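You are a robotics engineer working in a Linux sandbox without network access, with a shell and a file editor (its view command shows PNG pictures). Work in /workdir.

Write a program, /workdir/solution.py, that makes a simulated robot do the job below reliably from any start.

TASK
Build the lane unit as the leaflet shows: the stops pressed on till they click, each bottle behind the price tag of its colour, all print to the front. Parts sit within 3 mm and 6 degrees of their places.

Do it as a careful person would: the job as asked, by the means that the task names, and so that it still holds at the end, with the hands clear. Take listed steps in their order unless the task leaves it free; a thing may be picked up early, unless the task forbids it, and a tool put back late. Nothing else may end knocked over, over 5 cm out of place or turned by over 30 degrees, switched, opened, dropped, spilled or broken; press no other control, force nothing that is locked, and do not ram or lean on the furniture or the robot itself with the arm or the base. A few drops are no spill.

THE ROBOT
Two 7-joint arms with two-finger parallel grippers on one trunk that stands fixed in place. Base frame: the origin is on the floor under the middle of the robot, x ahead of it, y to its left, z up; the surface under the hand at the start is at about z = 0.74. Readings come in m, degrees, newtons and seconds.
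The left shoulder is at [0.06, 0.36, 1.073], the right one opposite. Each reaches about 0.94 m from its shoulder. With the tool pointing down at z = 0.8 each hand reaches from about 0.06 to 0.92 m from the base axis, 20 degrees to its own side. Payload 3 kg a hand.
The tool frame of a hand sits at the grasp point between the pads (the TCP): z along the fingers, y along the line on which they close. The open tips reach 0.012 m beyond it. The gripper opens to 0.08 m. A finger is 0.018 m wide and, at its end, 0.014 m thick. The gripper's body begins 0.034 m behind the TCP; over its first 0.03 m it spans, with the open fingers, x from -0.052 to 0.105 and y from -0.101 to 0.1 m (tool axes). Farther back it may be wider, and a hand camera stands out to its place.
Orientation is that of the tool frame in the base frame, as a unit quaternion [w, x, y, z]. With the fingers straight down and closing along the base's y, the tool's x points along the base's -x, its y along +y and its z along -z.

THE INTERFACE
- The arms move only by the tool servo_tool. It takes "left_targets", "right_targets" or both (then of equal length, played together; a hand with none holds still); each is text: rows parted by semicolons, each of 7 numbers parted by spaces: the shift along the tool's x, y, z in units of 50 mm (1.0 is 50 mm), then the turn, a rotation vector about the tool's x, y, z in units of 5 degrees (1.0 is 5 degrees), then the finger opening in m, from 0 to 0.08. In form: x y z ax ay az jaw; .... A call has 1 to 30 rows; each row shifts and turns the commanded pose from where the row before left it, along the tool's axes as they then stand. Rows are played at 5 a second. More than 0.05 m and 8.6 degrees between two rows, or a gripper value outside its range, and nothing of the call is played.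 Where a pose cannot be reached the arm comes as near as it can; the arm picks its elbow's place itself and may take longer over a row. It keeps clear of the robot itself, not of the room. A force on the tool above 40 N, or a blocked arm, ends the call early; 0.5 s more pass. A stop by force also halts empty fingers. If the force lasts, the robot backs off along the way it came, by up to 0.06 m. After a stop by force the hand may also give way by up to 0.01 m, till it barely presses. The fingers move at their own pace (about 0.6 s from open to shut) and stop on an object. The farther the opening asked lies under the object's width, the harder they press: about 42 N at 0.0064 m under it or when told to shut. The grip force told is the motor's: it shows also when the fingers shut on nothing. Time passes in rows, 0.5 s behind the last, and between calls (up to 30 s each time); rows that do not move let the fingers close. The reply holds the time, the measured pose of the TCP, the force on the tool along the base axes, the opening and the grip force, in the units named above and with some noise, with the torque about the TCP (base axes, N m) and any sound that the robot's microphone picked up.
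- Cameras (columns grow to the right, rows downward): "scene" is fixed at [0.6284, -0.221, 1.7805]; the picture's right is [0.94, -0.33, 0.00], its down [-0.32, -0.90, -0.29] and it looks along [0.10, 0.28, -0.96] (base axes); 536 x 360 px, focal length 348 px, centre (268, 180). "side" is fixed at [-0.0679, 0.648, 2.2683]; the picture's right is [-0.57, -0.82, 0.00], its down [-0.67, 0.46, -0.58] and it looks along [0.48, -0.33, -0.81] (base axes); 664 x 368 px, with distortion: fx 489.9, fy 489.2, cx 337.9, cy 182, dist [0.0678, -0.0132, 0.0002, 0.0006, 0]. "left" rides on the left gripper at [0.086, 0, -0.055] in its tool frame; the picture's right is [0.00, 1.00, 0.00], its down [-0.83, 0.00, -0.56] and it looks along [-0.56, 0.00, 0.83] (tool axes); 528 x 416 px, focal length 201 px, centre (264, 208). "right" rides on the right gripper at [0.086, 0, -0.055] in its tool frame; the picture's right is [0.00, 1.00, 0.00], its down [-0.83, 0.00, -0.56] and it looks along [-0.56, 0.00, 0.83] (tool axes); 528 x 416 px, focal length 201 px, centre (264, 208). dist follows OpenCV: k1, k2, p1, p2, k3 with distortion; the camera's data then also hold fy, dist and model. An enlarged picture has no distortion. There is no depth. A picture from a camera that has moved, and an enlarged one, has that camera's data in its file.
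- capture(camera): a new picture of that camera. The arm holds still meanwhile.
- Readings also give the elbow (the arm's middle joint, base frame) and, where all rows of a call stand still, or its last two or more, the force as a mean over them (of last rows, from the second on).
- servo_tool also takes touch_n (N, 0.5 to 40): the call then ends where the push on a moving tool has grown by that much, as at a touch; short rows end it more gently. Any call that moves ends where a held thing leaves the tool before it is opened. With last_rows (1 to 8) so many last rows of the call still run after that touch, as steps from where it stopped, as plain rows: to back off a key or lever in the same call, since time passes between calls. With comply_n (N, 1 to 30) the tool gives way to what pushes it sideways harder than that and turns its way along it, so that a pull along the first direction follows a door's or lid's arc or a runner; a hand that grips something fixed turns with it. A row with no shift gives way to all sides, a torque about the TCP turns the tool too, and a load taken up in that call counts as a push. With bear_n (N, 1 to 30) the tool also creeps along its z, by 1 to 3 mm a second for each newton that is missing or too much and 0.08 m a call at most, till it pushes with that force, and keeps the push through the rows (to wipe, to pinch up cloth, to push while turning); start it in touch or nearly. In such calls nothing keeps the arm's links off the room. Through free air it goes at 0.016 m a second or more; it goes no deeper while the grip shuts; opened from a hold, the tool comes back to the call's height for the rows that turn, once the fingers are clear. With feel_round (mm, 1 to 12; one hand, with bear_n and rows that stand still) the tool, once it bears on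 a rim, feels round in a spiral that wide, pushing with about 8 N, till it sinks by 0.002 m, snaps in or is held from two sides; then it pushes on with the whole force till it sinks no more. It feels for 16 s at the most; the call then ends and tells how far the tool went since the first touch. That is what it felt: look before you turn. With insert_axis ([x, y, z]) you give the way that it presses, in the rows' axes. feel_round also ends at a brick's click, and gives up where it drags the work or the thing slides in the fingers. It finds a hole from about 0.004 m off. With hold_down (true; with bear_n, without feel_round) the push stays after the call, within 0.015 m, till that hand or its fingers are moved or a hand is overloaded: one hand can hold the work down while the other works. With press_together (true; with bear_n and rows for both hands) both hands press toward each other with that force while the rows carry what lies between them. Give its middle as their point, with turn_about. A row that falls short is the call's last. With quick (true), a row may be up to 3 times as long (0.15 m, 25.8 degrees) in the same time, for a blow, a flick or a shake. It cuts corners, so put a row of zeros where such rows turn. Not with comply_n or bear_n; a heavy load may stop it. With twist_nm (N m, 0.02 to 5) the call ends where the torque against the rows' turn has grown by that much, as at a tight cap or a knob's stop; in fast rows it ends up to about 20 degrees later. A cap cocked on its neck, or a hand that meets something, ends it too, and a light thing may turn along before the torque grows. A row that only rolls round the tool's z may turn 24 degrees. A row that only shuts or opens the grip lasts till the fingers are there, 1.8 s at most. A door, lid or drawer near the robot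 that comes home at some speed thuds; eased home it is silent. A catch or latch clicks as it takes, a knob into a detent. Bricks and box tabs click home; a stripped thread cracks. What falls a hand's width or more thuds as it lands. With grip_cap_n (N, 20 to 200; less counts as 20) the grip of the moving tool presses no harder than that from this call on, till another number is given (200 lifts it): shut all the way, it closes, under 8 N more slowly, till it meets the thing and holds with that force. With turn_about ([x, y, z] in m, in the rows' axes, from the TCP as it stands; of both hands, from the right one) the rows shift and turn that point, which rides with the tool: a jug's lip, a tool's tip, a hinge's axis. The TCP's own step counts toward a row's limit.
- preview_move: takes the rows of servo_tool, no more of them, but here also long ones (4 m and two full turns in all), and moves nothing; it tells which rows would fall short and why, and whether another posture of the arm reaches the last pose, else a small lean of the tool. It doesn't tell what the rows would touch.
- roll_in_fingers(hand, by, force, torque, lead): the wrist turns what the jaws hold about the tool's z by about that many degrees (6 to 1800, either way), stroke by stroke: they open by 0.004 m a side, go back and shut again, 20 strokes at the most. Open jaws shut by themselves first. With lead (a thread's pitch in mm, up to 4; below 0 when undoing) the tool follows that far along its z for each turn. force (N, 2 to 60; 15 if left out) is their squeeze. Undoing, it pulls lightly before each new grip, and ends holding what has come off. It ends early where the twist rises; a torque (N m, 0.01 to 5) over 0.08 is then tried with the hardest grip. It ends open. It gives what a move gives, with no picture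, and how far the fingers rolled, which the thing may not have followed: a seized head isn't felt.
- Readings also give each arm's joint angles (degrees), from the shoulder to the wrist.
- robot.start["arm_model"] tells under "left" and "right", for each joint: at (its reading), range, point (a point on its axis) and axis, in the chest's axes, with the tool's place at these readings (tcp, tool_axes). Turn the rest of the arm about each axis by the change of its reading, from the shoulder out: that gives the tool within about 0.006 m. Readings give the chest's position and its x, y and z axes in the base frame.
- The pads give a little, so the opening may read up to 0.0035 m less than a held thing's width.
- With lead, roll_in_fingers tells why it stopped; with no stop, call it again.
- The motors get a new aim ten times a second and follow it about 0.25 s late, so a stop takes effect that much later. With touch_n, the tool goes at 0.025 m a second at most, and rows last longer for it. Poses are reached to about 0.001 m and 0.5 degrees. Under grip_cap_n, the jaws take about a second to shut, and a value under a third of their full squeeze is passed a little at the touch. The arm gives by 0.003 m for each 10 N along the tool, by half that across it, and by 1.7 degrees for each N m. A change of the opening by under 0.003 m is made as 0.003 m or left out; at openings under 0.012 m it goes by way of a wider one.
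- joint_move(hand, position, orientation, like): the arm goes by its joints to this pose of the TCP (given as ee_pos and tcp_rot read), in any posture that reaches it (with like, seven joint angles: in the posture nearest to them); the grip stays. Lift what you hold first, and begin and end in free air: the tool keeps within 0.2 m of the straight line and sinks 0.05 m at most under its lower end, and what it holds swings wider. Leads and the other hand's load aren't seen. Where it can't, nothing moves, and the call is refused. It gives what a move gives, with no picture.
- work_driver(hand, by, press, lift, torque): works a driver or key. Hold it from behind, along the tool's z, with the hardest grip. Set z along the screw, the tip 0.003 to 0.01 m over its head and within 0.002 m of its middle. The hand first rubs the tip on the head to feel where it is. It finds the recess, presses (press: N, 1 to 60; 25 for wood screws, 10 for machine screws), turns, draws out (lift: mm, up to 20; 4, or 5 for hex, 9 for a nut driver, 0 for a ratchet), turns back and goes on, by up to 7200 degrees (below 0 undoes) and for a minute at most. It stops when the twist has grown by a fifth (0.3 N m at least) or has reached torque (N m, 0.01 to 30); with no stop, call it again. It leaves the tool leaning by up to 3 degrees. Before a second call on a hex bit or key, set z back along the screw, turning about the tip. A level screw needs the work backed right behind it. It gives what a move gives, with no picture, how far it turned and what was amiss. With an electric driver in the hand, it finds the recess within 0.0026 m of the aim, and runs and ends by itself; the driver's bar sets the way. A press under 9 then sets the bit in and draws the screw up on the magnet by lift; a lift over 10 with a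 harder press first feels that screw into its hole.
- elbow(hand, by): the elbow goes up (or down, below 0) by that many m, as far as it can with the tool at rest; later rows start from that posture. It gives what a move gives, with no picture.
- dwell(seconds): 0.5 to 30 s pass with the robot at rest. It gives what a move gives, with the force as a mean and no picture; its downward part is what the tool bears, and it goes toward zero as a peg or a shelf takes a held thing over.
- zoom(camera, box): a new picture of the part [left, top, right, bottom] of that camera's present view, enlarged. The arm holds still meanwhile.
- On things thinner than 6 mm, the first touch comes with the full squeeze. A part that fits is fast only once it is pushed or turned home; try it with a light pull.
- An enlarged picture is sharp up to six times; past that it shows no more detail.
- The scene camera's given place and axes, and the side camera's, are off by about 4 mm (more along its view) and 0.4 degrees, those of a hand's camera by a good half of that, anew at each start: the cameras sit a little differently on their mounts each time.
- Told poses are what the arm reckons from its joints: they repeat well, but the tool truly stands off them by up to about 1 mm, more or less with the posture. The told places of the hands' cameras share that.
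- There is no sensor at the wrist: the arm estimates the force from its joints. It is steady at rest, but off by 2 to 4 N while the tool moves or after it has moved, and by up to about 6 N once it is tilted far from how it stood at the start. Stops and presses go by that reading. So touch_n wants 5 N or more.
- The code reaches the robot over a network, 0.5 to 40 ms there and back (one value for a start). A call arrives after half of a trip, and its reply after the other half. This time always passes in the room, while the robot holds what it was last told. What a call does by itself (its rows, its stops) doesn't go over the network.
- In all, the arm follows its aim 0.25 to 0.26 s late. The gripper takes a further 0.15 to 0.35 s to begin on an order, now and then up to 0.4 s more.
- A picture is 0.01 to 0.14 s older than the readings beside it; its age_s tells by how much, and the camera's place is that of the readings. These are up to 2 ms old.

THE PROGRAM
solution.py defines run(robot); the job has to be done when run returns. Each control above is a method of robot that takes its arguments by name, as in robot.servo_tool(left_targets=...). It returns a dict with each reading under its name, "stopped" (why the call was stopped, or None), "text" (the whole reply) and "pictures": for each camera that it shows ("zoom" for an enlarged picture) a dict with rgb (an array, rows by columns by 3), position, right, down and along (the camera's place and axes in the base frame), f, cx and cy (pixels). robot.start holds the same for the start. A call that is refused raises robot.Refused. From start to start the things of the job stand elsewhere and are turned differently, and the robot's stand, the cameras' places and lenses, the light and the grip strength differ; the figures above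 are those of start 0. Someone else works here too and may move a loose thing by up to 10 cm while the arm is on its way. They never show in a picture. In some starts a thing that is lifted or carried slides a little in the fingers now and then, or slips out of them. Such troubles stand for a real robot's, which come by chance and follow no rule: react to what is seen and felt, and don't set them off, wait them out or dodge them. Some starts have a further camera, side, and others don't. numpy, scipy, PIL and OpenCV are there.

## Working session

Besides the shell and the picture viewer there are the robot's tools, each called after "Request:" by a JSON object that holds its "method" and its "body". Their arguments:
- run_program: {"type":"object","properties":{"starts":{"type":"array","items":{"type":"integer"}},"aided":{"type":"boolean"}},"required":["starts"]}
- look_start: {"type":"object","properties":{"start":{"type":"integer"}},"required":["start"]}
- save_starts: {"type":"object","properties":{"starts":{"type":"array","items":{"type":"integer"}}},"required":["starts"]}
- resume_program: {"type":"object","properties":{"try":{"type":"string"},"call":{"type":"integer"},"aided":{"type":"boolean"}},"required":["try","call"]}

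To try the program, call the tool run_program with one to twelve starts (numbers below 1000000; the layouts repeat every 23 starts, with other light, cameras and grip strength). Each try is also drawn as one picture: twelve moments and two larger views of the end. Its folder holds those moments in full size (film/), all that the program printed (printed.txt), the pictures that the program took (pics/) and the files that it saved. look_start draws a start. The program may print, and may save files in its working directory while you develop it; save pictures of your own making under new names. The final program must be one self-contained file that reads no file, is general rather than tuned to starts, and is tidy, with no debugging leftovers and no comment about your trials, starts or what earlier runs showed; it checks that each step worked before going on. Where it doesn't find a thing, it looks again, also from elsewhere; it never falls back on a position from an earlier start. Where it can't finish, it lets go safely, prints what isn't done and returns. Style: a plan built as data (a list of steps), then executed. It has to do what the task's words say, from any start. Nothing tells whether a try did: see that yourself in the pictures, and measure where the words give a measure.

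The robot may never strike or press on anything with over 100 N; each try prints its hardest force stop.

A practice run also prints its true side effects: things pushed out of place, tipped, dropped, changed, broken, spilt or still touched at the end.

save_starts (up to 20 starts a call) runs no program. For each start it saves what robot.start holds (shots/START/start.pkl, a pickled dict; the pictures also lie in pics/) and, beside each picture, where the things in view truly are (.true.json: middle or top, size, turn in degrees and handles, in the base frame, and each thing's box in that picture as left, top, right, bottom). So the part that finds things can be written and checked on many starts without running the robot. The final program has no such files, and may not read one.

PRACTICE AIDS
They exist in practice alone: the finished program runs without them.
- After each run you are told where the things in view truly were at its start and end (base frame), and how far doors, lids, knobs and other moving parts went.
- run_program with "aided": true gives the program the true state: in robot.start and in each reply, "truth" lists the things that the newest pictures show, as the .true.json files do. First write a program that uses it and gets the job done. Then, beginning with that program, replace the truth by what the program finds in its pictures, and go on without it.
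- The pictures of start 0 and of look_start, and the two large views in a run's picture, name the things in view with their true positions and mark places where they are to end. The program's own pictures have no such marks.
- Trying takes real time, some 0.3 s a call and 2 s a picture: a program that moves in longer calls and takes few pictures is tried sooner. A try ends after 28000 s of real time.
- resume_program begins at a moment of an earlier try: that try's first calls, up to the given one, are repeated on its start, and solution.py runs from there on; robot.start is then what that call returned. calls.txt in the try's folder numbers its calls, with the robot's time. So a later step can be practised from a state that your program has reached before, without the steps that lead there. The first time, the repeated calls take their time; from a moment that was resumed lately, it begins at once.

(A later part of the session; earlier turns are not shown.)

Request:
{"method": "run_program", "body": {"starts": [92,93,94,95,96,97,98,99,100,101], "aided": true}}

```text
start 92: the program ran to its end; ended at 3001 s after 1930 calls; force stops 4, the hardest at 40 N; side effects: none; picture: runs/025_start92/film.png
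truly, at the start (base frame, m): lane divider middle [0.665, 0.437, 0.77], turned -90.0 degrees; lane divider middle [0.665, 0.392, 0.77], turned -90.0 degrees; lane divider middle [0.665, 0.347, 0.77], turned -90.0 degrees; lane divider middle [0.665, 0.302, 0.77], turned -90.0 degrees; front fence middle [0.802, 0.38, 0.764], turned -90.0 degrees; back board middle [0.868, 0.38, 0.821], turned -90.0 degrees; price tag middle [0.745, -0.26, 0.763], turned -90.0 degrees; small shampoo bottle middle [0.838, -0.194, 0.791], turned -56.0 degrees; price tag middle [0.745, -0.11, 0.763], turned -90.0 degrees; small conditioner bottle middle [0.943, -0.192, 0.791], turned -132.0 degrees; price tag middle [0.745, -0.185, 0.763], turned -90.0 degrees; small conditioner bottle middle [0.819, -0.08, 0.791], turned -99.0 degrees; lane stop middle [0.644, -0.044, 0.77], turned -66.0 degrees; lane stop middle [0.682, -0.169, 0.77], turned -70.0 degrees; lane stop middle [0.632, -0.292, 0.77], turned -66.0 degrees
truly, at the end (base frame, m): lane divider middle [0.778, 0.016, 0.778], turned -90.0 degrees; lane divider middle [0.778, 0.128, 0.778], turned -90.0 degrees; lane divider middle [0.778, 0.184, 0.778], turned -90.0 degrees; lane divider middle [0.778, 0.072, 0.778], turned -90.0 degrees; front fence middle [0.724, 0.099, 0.772], turned -90.0 degrees; back board middle [0.974, 0.247, 0.745], turned -52.0 degrees; price tag middle [0.62, 0.16, 0.743], turned 160.0 degrees; small shampoo bottle middle [0.746, 0.155, 0.805], turned -91.0 degrees; price tag middle [0.698, 0.1, 0.771], turned -91.0 degrees; small conditioner bottle middle [0.743, 0.1, 0.805], turned -90.0 degrees; price tag middle [0.698, 0.044, 0.771], turned -90.0 degrees; small conditioner bottle middle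 [0.744, 0.045, 0.805], turned -90.0 degrees; lane stop middle [0.774, 0.156, 0.784], turned -89.0 degrees; lane stop middle [0.774, 0.044, 0.784], turned -90.0 degrees; lane stop middle [0.774, 0.1, 0.784], turned -90.0 degrees
green tag: the part slipped out of the fingers
green tag: the part slipped out of the fingers
green tag: the part slipped out of the fingers
green tag: the part cannot be brought to its place
green tag: the part cannot be brought to its place
back board: dropped on purpose
back board: the part cannot be brought to its place
back board: the part cannot be brought to its place
back board: the part cannot be brought to its place
back board: the part cannot be brought to its place
The lane unit is built.

start 93: the program ran to its end; ended at 2695 s after 1692 calls; force stops 0; side effects: none; picture: runs/025_start93/film.png
truly, at the start (base frame, m): lane divider middle [0.665, 0.337, 0.77], turned -90.0 degrees; lane divider middle [0.665, 0.292, 0.77], turned -90.0 degrees; lane divider middle [0.665, 0.247, 0.77], turned -90.0 degrees; lane divider middle [0.665, 0.202, 0.77], turned -90.0 degrees; front fence middle [0.802, 0.28, 0.764], turned -90.0 degrees; back board middle [0.868, 0.28, 0.821], turned -90.0 degrees; price tag middle [0.745, -0.36, 0.763], turned -90.0 degrees; small shampoo bottle middle [0.801, -0.178, 0.791], turned -71.0 degrees; price tag middle [0.745, -0.21, 0.763], turned -90.0 degrees; small conditioner bottle middle [0.836, -0.321, 0.791], turned -87.0 degrees; price tag middle [0.745, -0.285, 0.763], turned -90.0 degrees; small conditioner bottle middle [0.855, -0.253, 0.791], turned -101.0 degrees; lane stop middle [0.638, -0.158, 0.755], turned -119.0 degrees; lane stop middle [0.628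, -0.285, 0.77], turned -67.0 degrees; lane stop middle [0.592, -0.345, 0.77], turned -46.0 degrees; lane unit base middle [0.765, 0.0, 0.755], turned -90.0 degrees
truly, at the end (base frame, m): lane divider middle [0.778, 0.082, 0.778], turned -90.0 degrees; lane divider middle [0.778, -0.084, 0.778], turned -90.0 degrees; lane divider middle [0.778, 0.027, 0.778], turned -90.0 degrees; lane divider middle [0.778, -0.028, 0.778], turned -90.0 degrees; front fence middle [0.722, 0.0, 0.772], turned -90.0 degrees; back board middle [0.812, 0.115, 0.786], turned -11.0 degrees; price tag middle [0.698, 0.056, 0.771], turned -90.0 degrees; small shampoo bottle middle [0.619, 0.039, 0.791], turned -150.0 degrees; price tag middle [0.698, 0.0, 0.771], turned -91.0 degrees; small conditioner bottle middle [0.744, 0.0, 0.805], turned -92.0 degrees; price tag middle [0.698, -0.056, 0.771], turned -90.0 degrees; small conditioner bottle middle [0.743, -0.056, 0.805], turned -91.0 degrees; lane stop middle [0.774, 0.056, 0.784], turned -90.0 degrees; lane stop middle [0.773, -0.056, 0.784], turned -91.0 degrees; lane stop middle [0.774, 0.0, 0.784], turned -90.0 degrees
left stop: the part slipped out of the fingers
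orange tag: the part slipped out of the fingers
yellow tag: the part slipped out of the fingers
back board: dropped on purpose
back board: the part is nowhere to be seen
back board: the part is nowhere to be seen
back board: the part is nowhere to be seen
back board: the part is nowhere to be seen
left divider: the fingers do not get hold of the part
left divider: the fingers do not get hold of the part
left divider: the fingers do not get hold of the part
left divider: the fingers do not get hold of the part
left divider: the part cannot be brought to its place
front fence: no grasp suits the part
front fence: no grasp suits the part
front fence: no grasp suits the part
front fence: no grasp suits the part
front fence: no grasp suits the part
green bottle: the part does not go into its place
green bottle: the part does not go into its place
green bottle: the part does not go into its place
green bottle: the part does not go into its place
green bottle: the part does not go into its place
The lane unit is built.

start 94: the program ran to its end; ended at 1107 s after 797 calls; force stops 0; side effects: none; picture: runs/025_start94/film.png
truly, at the start (base frame, m): lane divider middle [0.665, 0.388, 0.77], turned -90.0 degrees; lane divider middle [0.665, 0.343, 0.77], turned -90.0 degrees; lane divider middle [0.665, 0.297, 0.77], turned -90.0 degrees; lane divider middle [0.665, 0.252, 0.77], turned -90.0 degrees; front fence middle [0.802, 0.33, 0.764], turned -90.0 degrees; back board middle [0.868, 0.33, 0.821], turned -90.0 degrees; price tag middle [0.745, -0.31, 0.763], turned -90.0 degrees; small shampoo bottle middle [0.894, -0.175, 0.791], turned -86.0 degrees; price tag middle [0.745, -0.16, 0.763], turned -90.0 degrees; small conditioner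 bottle middle [0.826, -0.326, 0.791], turned -136.0 degrees; price tag middle [0.745, -0.235, 0.763], turned -90.0 degrees; small conditioner bottle middle [0.815, -0.13, 0.791], turned -109.0 degrees; lane stop middle [0.687, -0.192, 0.77], turned -63.0 degrees; lane stop middle [0.615, -0.128, 0.755], turned 150.0 degrees; lane stop middle [0.633, -0.311, 0.77], turned -73.0 degrees; lane unit base middle [0.765, 0.05, 0.755], turned -90.0 degrees
truly, at the end (base frame, m): lane divider middle [0.778, 0.078, 0.778], turned -90.0 degrees; lane divider middle [0.778, 0.134, 0.778], turned -90.0 degrees; lane divider middle [0.778, -0.034, 0.778], turned -90.0 degrees; lane divider middle [0.778, 0.022, 0.778], turned -90.0 degrees; front fence middle [0.724, 0.05, 0.772], turned -90.0 degrees; back board middle [0.832, 0.05, 0.829], turned -90.0 degrees; price tag middle [0.698, 0.106, 0.771], turned -90.0 degrees; small shampoo bottle middle [0.745, 0.106, 0.805], turned -90.0 degrees; price tag middle [0.698, 0.05, 0.771], turned -89.0 degrees; small conditioner bottle middle [0.745, 0.049, 0.805], turned -91.0 degrees; price tag middle [0.698, -0.006, 0.771], turned -90.0 degrees; small conditioner bottle middle [0.744, -0.005, 0.805], turned -91.0 degrees; lane stop middle [0.774, -0.006, 0.784], turned -90.0 degrees; lane stop middle [0.774, 0.106, 0.784], turned -89.0 degrees; lane stop middle [0.774, 0.05, 0.784], turned -90.0 degrees
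back board: dropped on purpose
back board: the part cannot be brought to its place
The lane unit is built.

start 95: the program ran to its end; ended at 1686 s after 1177 calls; force stops 0; side effects: lu back on the floor; picture: runs/025_start95/film.png
truly, at the start (base frame, m): lane divider middle [0.665, 0.438, 0.77], turned -90.0 degrees; lane divider middle [0.665, 0.393, 0.77], turned -90.0 degrees; lane divider middle [0.665, 0.347, 0.77], turned -90.0 degrees; lane divider middle [0.665, 0.302, 0.77], turned -90.0 degrees; front fence middle [0.802, 0.38, 0.764], turned -90.0 degrees; back board middle [0.868, 0.38, 0.821], turned -90.0 degrees; price tag middle [0.745, -0.26, 0.763], turned -90.0 degrees; small shampoo bottle middle [0.871, -0.19, 0.791], turned -72.0 degrees; price tag middle [0.745, -0.11, 0.763], turned -90.0 degrees; small conditioner bottle middle [0.843, -0.3, 0.791], turned -110.0 degrees; price tag middle [0.745, -0.185, 0.763], turned -90.0 degrees; small conditioner bottle middle [0.824, -0.082, 0.791], turned 0.0 degrees; lane stop middle [0.644, -0.012, 0.77], turned -81.0 degrees; lane stop middle [0.577, -0.103, 0.77], turned -99.0 degrees; lane stop middle [0.621, -0.296, 0.77], turned -86.0 degrees; lane unit base middle [0.765, 0.1, 0.755], turned -90.0 degrees
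truly, at the end (base frame, m): lane divider middle [0.777, 0.016, 0.778], turned -90.0 degrees; lane divider middle [0.778, 0.128, 0.778], turned -90.0 degrees; lane divider middle [0.778, 0.184, 0.778], turned -90.0 degrees; lane divider middle [0.778, 0.072, 0.778], turned -90.0 degrees; front fence middle [0.723, 0.1, 0.772], turned -90.0 degrees; back board middle [0.65, -0.271, 0.002], turned 54.0 degrees; price tag middle [0.698, 0.156, 0.771], turned -90.0 degrees; small shampoo bottle middle [0.744, 0.157, 0.805], turned -90.0 degrees; price tag middle [0.697, 0.1, 0.771], turned -91.0 degrees; small conditioner bottle middle [0.742, 0.101, 0.805], turned -92.0 degrees; price tag middle [0.697, 0.045, 0.771], turned -90.0 degrees; small conditioner bottle middle [0.742, 0.043, 0.805], turned -88.0 degrees; lane stop middle [0.773, 0.156, 0.784], turned -90.0 degrees; lane stop middle [0.773, 0.044, 0.784], turned -90.0 degrees; lane stop middle [0.773, 0.1, 0.784], turned -91.0 degrees
orange bottle: the part does not sit in its place
back board: dropped on purpose
back board: the part cannot be brought to its place
back board: no grasp suits the part
back board: no grasp suits the part
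back board: no grasp suits the part
The lane unit is built.

start 96: the program ran to its end; ended at 1032 s after 709 calls; force stops 0; side effects: none; picture: runs/025_start96/film.png
truly, at the start (base frame, m): lane divider middle [0.665, 0.338, 0.77], turned -90.0 degrees; lane divider middle [0.665, 0.293, 0.77], turned -90.0 degrees; lane divider middle [0.665, 0.247, 0.77], turned -90.0 degrees; lane divider middle [0.665, 0.202, 0.77], turned -90.0 degrees; front fence middle [0.802, 0.28, 0.764], turned -90.0 degrees; back board middle [0.868, 0.28, 0.821], turned -90.0 degrees; price tag middle [0.745, -0.36, 0.763], turned -90.0 degrees; small shampoo bottle middle [0.95, -0.259, 0.791], turned -66.0 degrees; price tag middle [0.745, -0.21, 0.763], turned -90.0 degrees; small conditioner bottle middle [0.813, -0.379, 0.791], turned -74.0 degrees; price tag middle [0.745, -0.285, 0.763], turned -90.0 degrees; small conditioner bottle middle [0.808, -0.159, 0.791], turned -46.0 degrees; lane stop middle [0.633, -0.199, 0.77], turned -101.0 degrees; lane stop middle [0.634, -0.289, 0.755], turned -125.0 degrees; lane stop middle [0.655, -0.388, 0.77], turned -38.0 degrees; lane unit base middle [0.765, 0.0, 0.755], turned -90.0 degrees
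truly, at the end (base frame, m): lane divider middle [0.778, 0.084, 0.778], turned -90.0 degrees; lane divider middle [0.778, -0.084, 0.778], turned -90.0 degrees; lane divider middle [0.778, 0.028, 0.778], turned -90.0 degrees; lane divider middle [0.778, -0.028, 0.778], turned -90.0 degrees; front fence middle [0.723, 0.0, 0.772], turned -90.0 degrees; back board middle [0.832, 0.0, 0.829], turned -90.0 degrees; price tag middle [0.698, 0.056, 0.771], turned -90.0 degrees; small shampoo bottle middle [0.745, 0.056, 0.805], turned -90.0 degrees; price tag middle [0.698, 0.0, 0.771], turned -90.0 degrees; small conditioner bottle middle [0.743, -0.001, 0.805], turned -91.0 degrees; price tag middle [0.698, -0.056, 0.771], turned -90.0 degrees; small conditioner bottle middle [0.744, -0.055, 0.805], turned -90.0 degrees; lane stop middle [0.774, -0.056, 0.784], turned -91.0 degrees; lane stop middle [0.774, 0.056, 0.784], turned -90.0 degrees; lane stop middle [0.774, 0.0, 0.784], turned -90.0 degrees
green bottle: the part slipped out of the fingers
back board: dropped on purpose
The lane unit is built.

start 97: the program ran to its end; ended at 1087 s after 784 calls; force stops 0; side effects: none; picture: runs/025_start97/film.png
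truly, at the start (base frame, m): lane divider middle [0.665, 0.387, 0.77], turned -90.0 degrees; lane divider middle [0.665, 0.342, 0.77], turned -90.0 degrees; lane divider middle [0.665, 0.297, 0.77], turned -90.0 degrees; lane divider middle [0.665, 0.252, 0.77], turned -90.0 degrees; front fence middle [0.802, 0.33, 0.764], turned -90.0 degrees; back board middle [0.868, 0.33, 0.821], turned -90.0 degrees; price tag middle [0.745, -0.31, 0.763], turned -90.0 degrees; small shampoo bottle middle [0.797, -0.238, 0.791], turned -72.0 degrees; price tag middle [0.745, -0.16, 0.763], turned -90.0 degrees; small conditioner bottle middle [0.867, -0.284, 0.791], turned -126.0 degrees; price tag middle [0.745, -0.235, 0.763], turned -90.0 degrees; small conditioner bottle middle [0.823, -0.147, 0.791], turned -55.0 degrees; lane stop middle [0.615, -0.031, 0.755], turned -95.0 degrees; lane stop middle [0.635, -0.192, 0.755], turned 154.0 degrees; lane stop middle [0.583, -0.273, 0.77], turned -77.0 degrees; lane unit base middle [0.765, 0.05, 0.755], turned -90.0 degrees
truly, at the end (base frame, m): lane divider middle [0.777, 0.078, 0.778], turned -90.0 degrees; lane divider middle [0.777, 0.134, 0.778], turned -90.0 degrees; lane divider middle [0.778, -0.034, 0.778], turned -90.0 degrees; lane divider middle [0.778, 0.022, 0.778], turned -89.0 degrees; front fence middle [0.723, 0.05, 0.772], turned -90.0 degrees; back board middle [0.832, 0.051, 0.829], turned -90.0 degrees; price tag middle [0.697, 0.106, 0.771], turned -89.0 degrees; small shampoo bottle middle [0.744, 0.105, 0.805], turned -90.0 degrees; price tag middle [0.698, 0.05, 0.771], turned -90.0 degrees; small conditioner bottle middle [0.744, 0.05, 0.805], turned -90.0 degrees; price tag middle [0.698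, -0.007, 0.771], turned -90.0 degrees; small conditioner bottle middle [0.743, -0.006, 0.805], turned -91.0 degrees; lane stop middle [0.773, 0.106, 0.784], turned -89.0 degrees; lane stop middle [0.773, 0.05, 0.784], turned -89.0 degrees; lane stop middle [0.773, -0.006, 0.784], turned -90.0 degrees
back board: dropped on purpose
The lane unit is built.

start 98: the program ran to its end; ended at 1061 s after 750 calls; force stops 0; side effects: none; picture: runs/025_start98/film.png
truly, at the start (base frame, m): lane divider middle [0.665, 0.287, 0.77], turned -90.0 degrees; lane divider middle [0.665, 0.242, 0.77], turned -90.0 degrees; lane divider middle [0.665, 0.197, 0.77], turned -90.0 degrees; lane divider middle [0.665, 0.152, 0.77], turned -90.0 degrees; front fence middle [0.802, 0.23, 0.764], turned -90.0 degrees; back board middle [0.868, 0.23, 0.821], turned -90.0 degrees; price tag middle [0.745, -0.41, 0.763], turned -90.0 degrees; small shampoo bottle middle [0.955, -0.317, 0.791], turned -59.0 degrees; price tag middle [0.745, -0.26, 0.763], turned -90.0 degrees; small conditioner bottle middle [0.79, -0.467, 0.791], turned -123.0 degrees; price tag middle [0.745, -0.335, 0.763], turned -90.0 degrees; small conditioner bottle middle [0.946, -0.23, 0.791], turned -79.0 degrees; lane stop middle [0.631, -0.189, 0.755], turned 160.0 degrees; lane stop middle [0.609, -0.29, 0.77], turned -64.0 degrees; lane stop middle [0.655, -0.399, 0.77], turned -60.0 degrees; lane unit base middle [0.765, -0.05, 0.755], turned -90.0 degrees
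truly, at the end (base frame, m): lane divider middle [0.778, -0.078, 0.778], turned -90.0 degrees; lane divider middle [0.778, 0.034, 0.778], turned -90.0 degrees; lane divider middle [0.778, -0.134, 0.778], turned -90.0 degrees; lane divider middle [0.778, -0.022, 0.778], turned -90.0 degrees; front fence middle [0.724, -0.05, 0.772], turned -90.0 degrees; back board middle [0.832, -0.051, 0.829], turned -90.0 degrees; price tag middle [0.698, 0.006, 0.771], turned -90.0 degrees; small shampoo bottle middle [0.745, 0.006, 0.805], turned -90.0 degrees; price tag middle [0.698, -0.051, 0.771], turned -90.0 degrees; small conditioner bottle middle [0.745, -0.051, 0.805], turned -90.0 degrees; price tag middle [0.698, -0.106, 0.771], turned -90.0 degrees; small conditioner bottle middle [0.743, -0.104, 0.805], turned -92.0 degrees; lane stop middle [0.774, -0.05, 0.784], turned -90.0 degrees; lane stop middle [0.774, -0.106, 0.784], turned -91.0 degrees; lane stop middle [0.774, 0.006, 0.784], turned -91.0 degrees
back board: dropped on purpose
The lane unit is built.

start 99: the program ran to its end; ended at 788 s after 579 calls; force stops 0; side effects: none; picture: runs/025_start99/film.png
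truly, at the start (base frame, m): lane divider middle [0.665, 0.387, 0.77], turned -90.0 degrees; lane divider middle [0.665, 0.342, 0.77], turned -90.0 degrees; lane divider middle [0.665, 0.297, 0.77], turned -90.0 degrees; lane divider middle [0.665, 0.252, 0.77], turned -90.0 degrees; front fence middle [0.802, 0.33, 0.764], turned -90.0 degrees; back board middle [0.868, 0.33, 0.821], turned -90.0 degrees; price tag middle [0.745, -0.31, 0.763], turned -90.0 degrees; small shampoo bottle middle [0.859, -0.247, 0.791], turned -114.0 degrees; price tag middle [0.745, -0.16, 0.763], turned -90.0 degrees; small conditioner bottle middle [0.909, -0.341, 0.791], turned -132.0 degrees; price tag middle [0.745, -0.235, 0.763], turned -90.0 degrees; small conditioner bottle middle [0.903, -0.114, 0.791], turned -51.0 degrees; lane stop middle [0.623, -0.168, 0.77], turned -103.0 degrees; lane stop middle [0.656, -0.238, 0.77], turned -122.0 degrees; lane stop middle [0.63, -0.317, 0.755], turned 35.0 degrees; lane unit base middle [0.765, 0.05, 0.755], turned -90.0 degrees
truly, at the end (base frame, m): lane divider middle [0.777, 0.077, 0.778], turned -89.0 degrees; lane divider middle [0.777, 0.133, 0.778], turned -90.0 degrees; lane divider middle [0.778, -0.035, 0.778], turned -90.0 degrees; lane divider middle [0.778, 0.021, 0.778], turned -90.0 degrees; front fence middle [0.724, 0.049, 0.772], turned -90.0 degrees; back board middle [0.831, 0.049, 0.829], turned -90.0 degrees; price tag middle [0.697, 0.104, 0.771], turned -90.0 degrees; small shampoo bottle middle [0.743, 0.104, 0.805], turned -90.0 degrees; price tag middle [0.698, 0.048, 0.771], turned -90.0 degrees; small conditioner bottle middle [0.745, 0.048, 0.805], turned -90.0 degrees; price tag middle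 [0.698, -0.007, 0.771], turned -90.0 degrees; small conditioner bottle middle [0.743, -0.008, 0.805], turned -91.0 degrees; lane stop middle [0.773, -0.007, 0.784], turned -90.0 degrees; lane stop middle [0.773, 0.049, 0.784], turned -90.0 degrees; lane stop middle [0.773, 0.105, 0.784], turned -90.0 degrees
back board: dropped on purpose
The lane unit is built.

start 100: the program ran to its end; ended at 1421 s after 988 calls; force stops 0; side effects: none; picture: runs/025_start100/film.png
truly, at the start (base frame, m): lane divider middle [0.665, 0.338, 0.77], turned -90.0 degrees; lane divider middle [0.665, 0.293, 0.77], turned -90.0 degrees; lane divider middle [0.665, 0.247, 0.77], turned -90.0 degrees; lane divider middle [0.665, 0.202, 0.77], turned -90.0 degrees; front fence middle [0.802, 0.28, 0.764], turned -90.0 degrees; back board middle [0.868, 0.28, 0.821], turned -90.0 degrees; price tag middle [0.745, -0.36, 0.763], turned -90.0 degrees; small shampoo bottle middle [0.819, -0.306, 0.791], turned -54.0 degrees; price tag middle [0.745, -0.21, 0.763], turned -90.0 degrees; small conditioner bottle middle [0.879, -0.325, 0.791], turned 43.0 degrees; price tag middle [0.745, -0.285, 0.763], turned -90.0 degrees; small conditioner bottle middle [0.848, -0.181, 0.791], turned -66.0 degrees; lane stop middle [0.656, -0.165, 0.77], turned -47.0 degrees; lane stop middle [0.592, -0.217, 0.77], turned -104.0 degrees; lane stop middle [0.664, -0.334, 0.77], turned -33.0 degrees; lane unit base middle [0.765, 0.0, 0.755], turned -90.0 degrees
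truly, at the end (base frame, m): lane divider middle [0.777, 0.084, 0.778], turned -90.0 degrees; lane divider middle [0.777, -0.084, 0.778], turned -90.0 degrees; lane divider middle [0.777, 0.028, 0.778], turned -90.0 degrees; lane divider middle [0.777, -0.028, 0.778], turned -90.0 degrees; front fence middle [0.723, 0.0, 0.772], turned -90.0 degrees; back board middle [0.831, 0.0, 0.829], turned -90.0 degrees; price tag middle [0.697, 0.056, 0.771], turned -90.0 degrees; small shampoo bottle middle [0.744, 0.056, 0.805], turned -90.0 degrees; price tag middle [0.697, -0.001, 0.771], turned -89.0 degrees; small conditioner bottle middle [0.743, 0.0, 0.805], turned -91.0 degrees; price tag middle [0.697, -0.056, 0.771], turned -90.0 degrees; small conditioner bottle middle [0.743, -0.056, 0.805], turned -91.0 degrees; lane stop middle [0.773, -0.056, 0.784], turned -90.0 degrees; lane stop middle [0.773, 0.0, 0.784], turned -90.0 degrees; lane stop middle [0.772, 0.056, 0.784], turned -90.0 degrees
back board: dropped on purpose
back board: the part cannot be brought to its place
back board: the part cannot be brought to its place
The lane unit is built.

start 101: the program ran to its end; ended at 1062 s after 804 calls; force stops 0; side effects: none; picture: runs/025_start101/film.png
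truly, at the start (base frame, m): lane divider middle [0.665, 0.287, 0.77], turned -90.0 degrees; lane divider middle [0.665, 0.242, 0.77], turned -90.0 degrees; lane divider middle [0.665, 0.197, 0.77], turned -90.0 degrees; lane divider middle [0.665, 0.152, 0.77], turned -90.0 degrees; front fence middle [0.802, 0.23, 0.764], turned -90.0 degrees; back board middle [0.868, 0.23, 0.821], turned -90.0 degrees; price tag middle [0.745, -0.41, 0.763], turned -90.0 degrees; small shampoo bottle middle [0.896, -0.322, 0.791], turned -41.0 degrees; price tag middle [0.745, -0.26, 0.763], turned -90.0 degrees; small conditioner bottle middle [0.96, -0.357, 0.791], turned -94.0 degrees; price tag middle [0.745, -0.335, 0.763], turned -90.0 degrees; small conditioner bottle middle [0.849, -0.233, 0.791], turned -77.0 degrees; lane stop middle [0.609, -0.207, 0.77], turned -95.0 degrees; lane stop middle [0.67, -0.313, 0.755], turned -123.0 degrees; lane stop middle [0.588, -0.433, 0.77], turned -79.0 degrees; lane unit base middle [0.765, -0.05, 0.755], turned -90.0 degrees
truly, at the end (base frame, m): lane divider middle [0.778, 0.033, 0.778], turned -90.0 degrees; lane divider middle [0.778, -0.078, 0.778], turned -90.0 degrees; lane divider middle [0.778, -0.023, 0.778], turned -90.0 degrees; lane divider middle [0.778, -0.135, 0.778], turned -90.0 degrees; front fence middle [0.724, -0.051, 0.772], turned -90.0 degrees; back board middle [0.832, -0.051, 0.829], turned -90.0 degrees; price tag middle [0.698, 0.006, 0.771], turned -91.0 degrees; small shampoo bottle middle [0.745, 0.006, 0.805], turned -91.0 degrees; price tag middle [0.698, -0.05, 0.771], turned -90.0 degrees; small conditioner bottle middle [0.744, -0.05, 0.805], turned -91.0 degrees; price tag middle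 [0.698, -0.106, 0.771], turned -90.0 degrees; small conditioner bottle middle [0.745, -0.106, 0.805], turned -90.0 degrees; lane stop middle [0.774, 0.006, 0.784], turned -90.0 degrees; lane stop middle [0.774, -0.05, 0.784], turned -90.0 degrees; lane stop middle [0.774, -0.106, 0.784], turned -91.0 degrees
left divider: the part slipped out of the fingers
middle left divider: the part slipped out of the fingers
left divider: the part does not sit in its place
back board: dropped on purpose
back board: the part does not sit in its place
back board: the part does not sit in its place
The lane unit is built.
```

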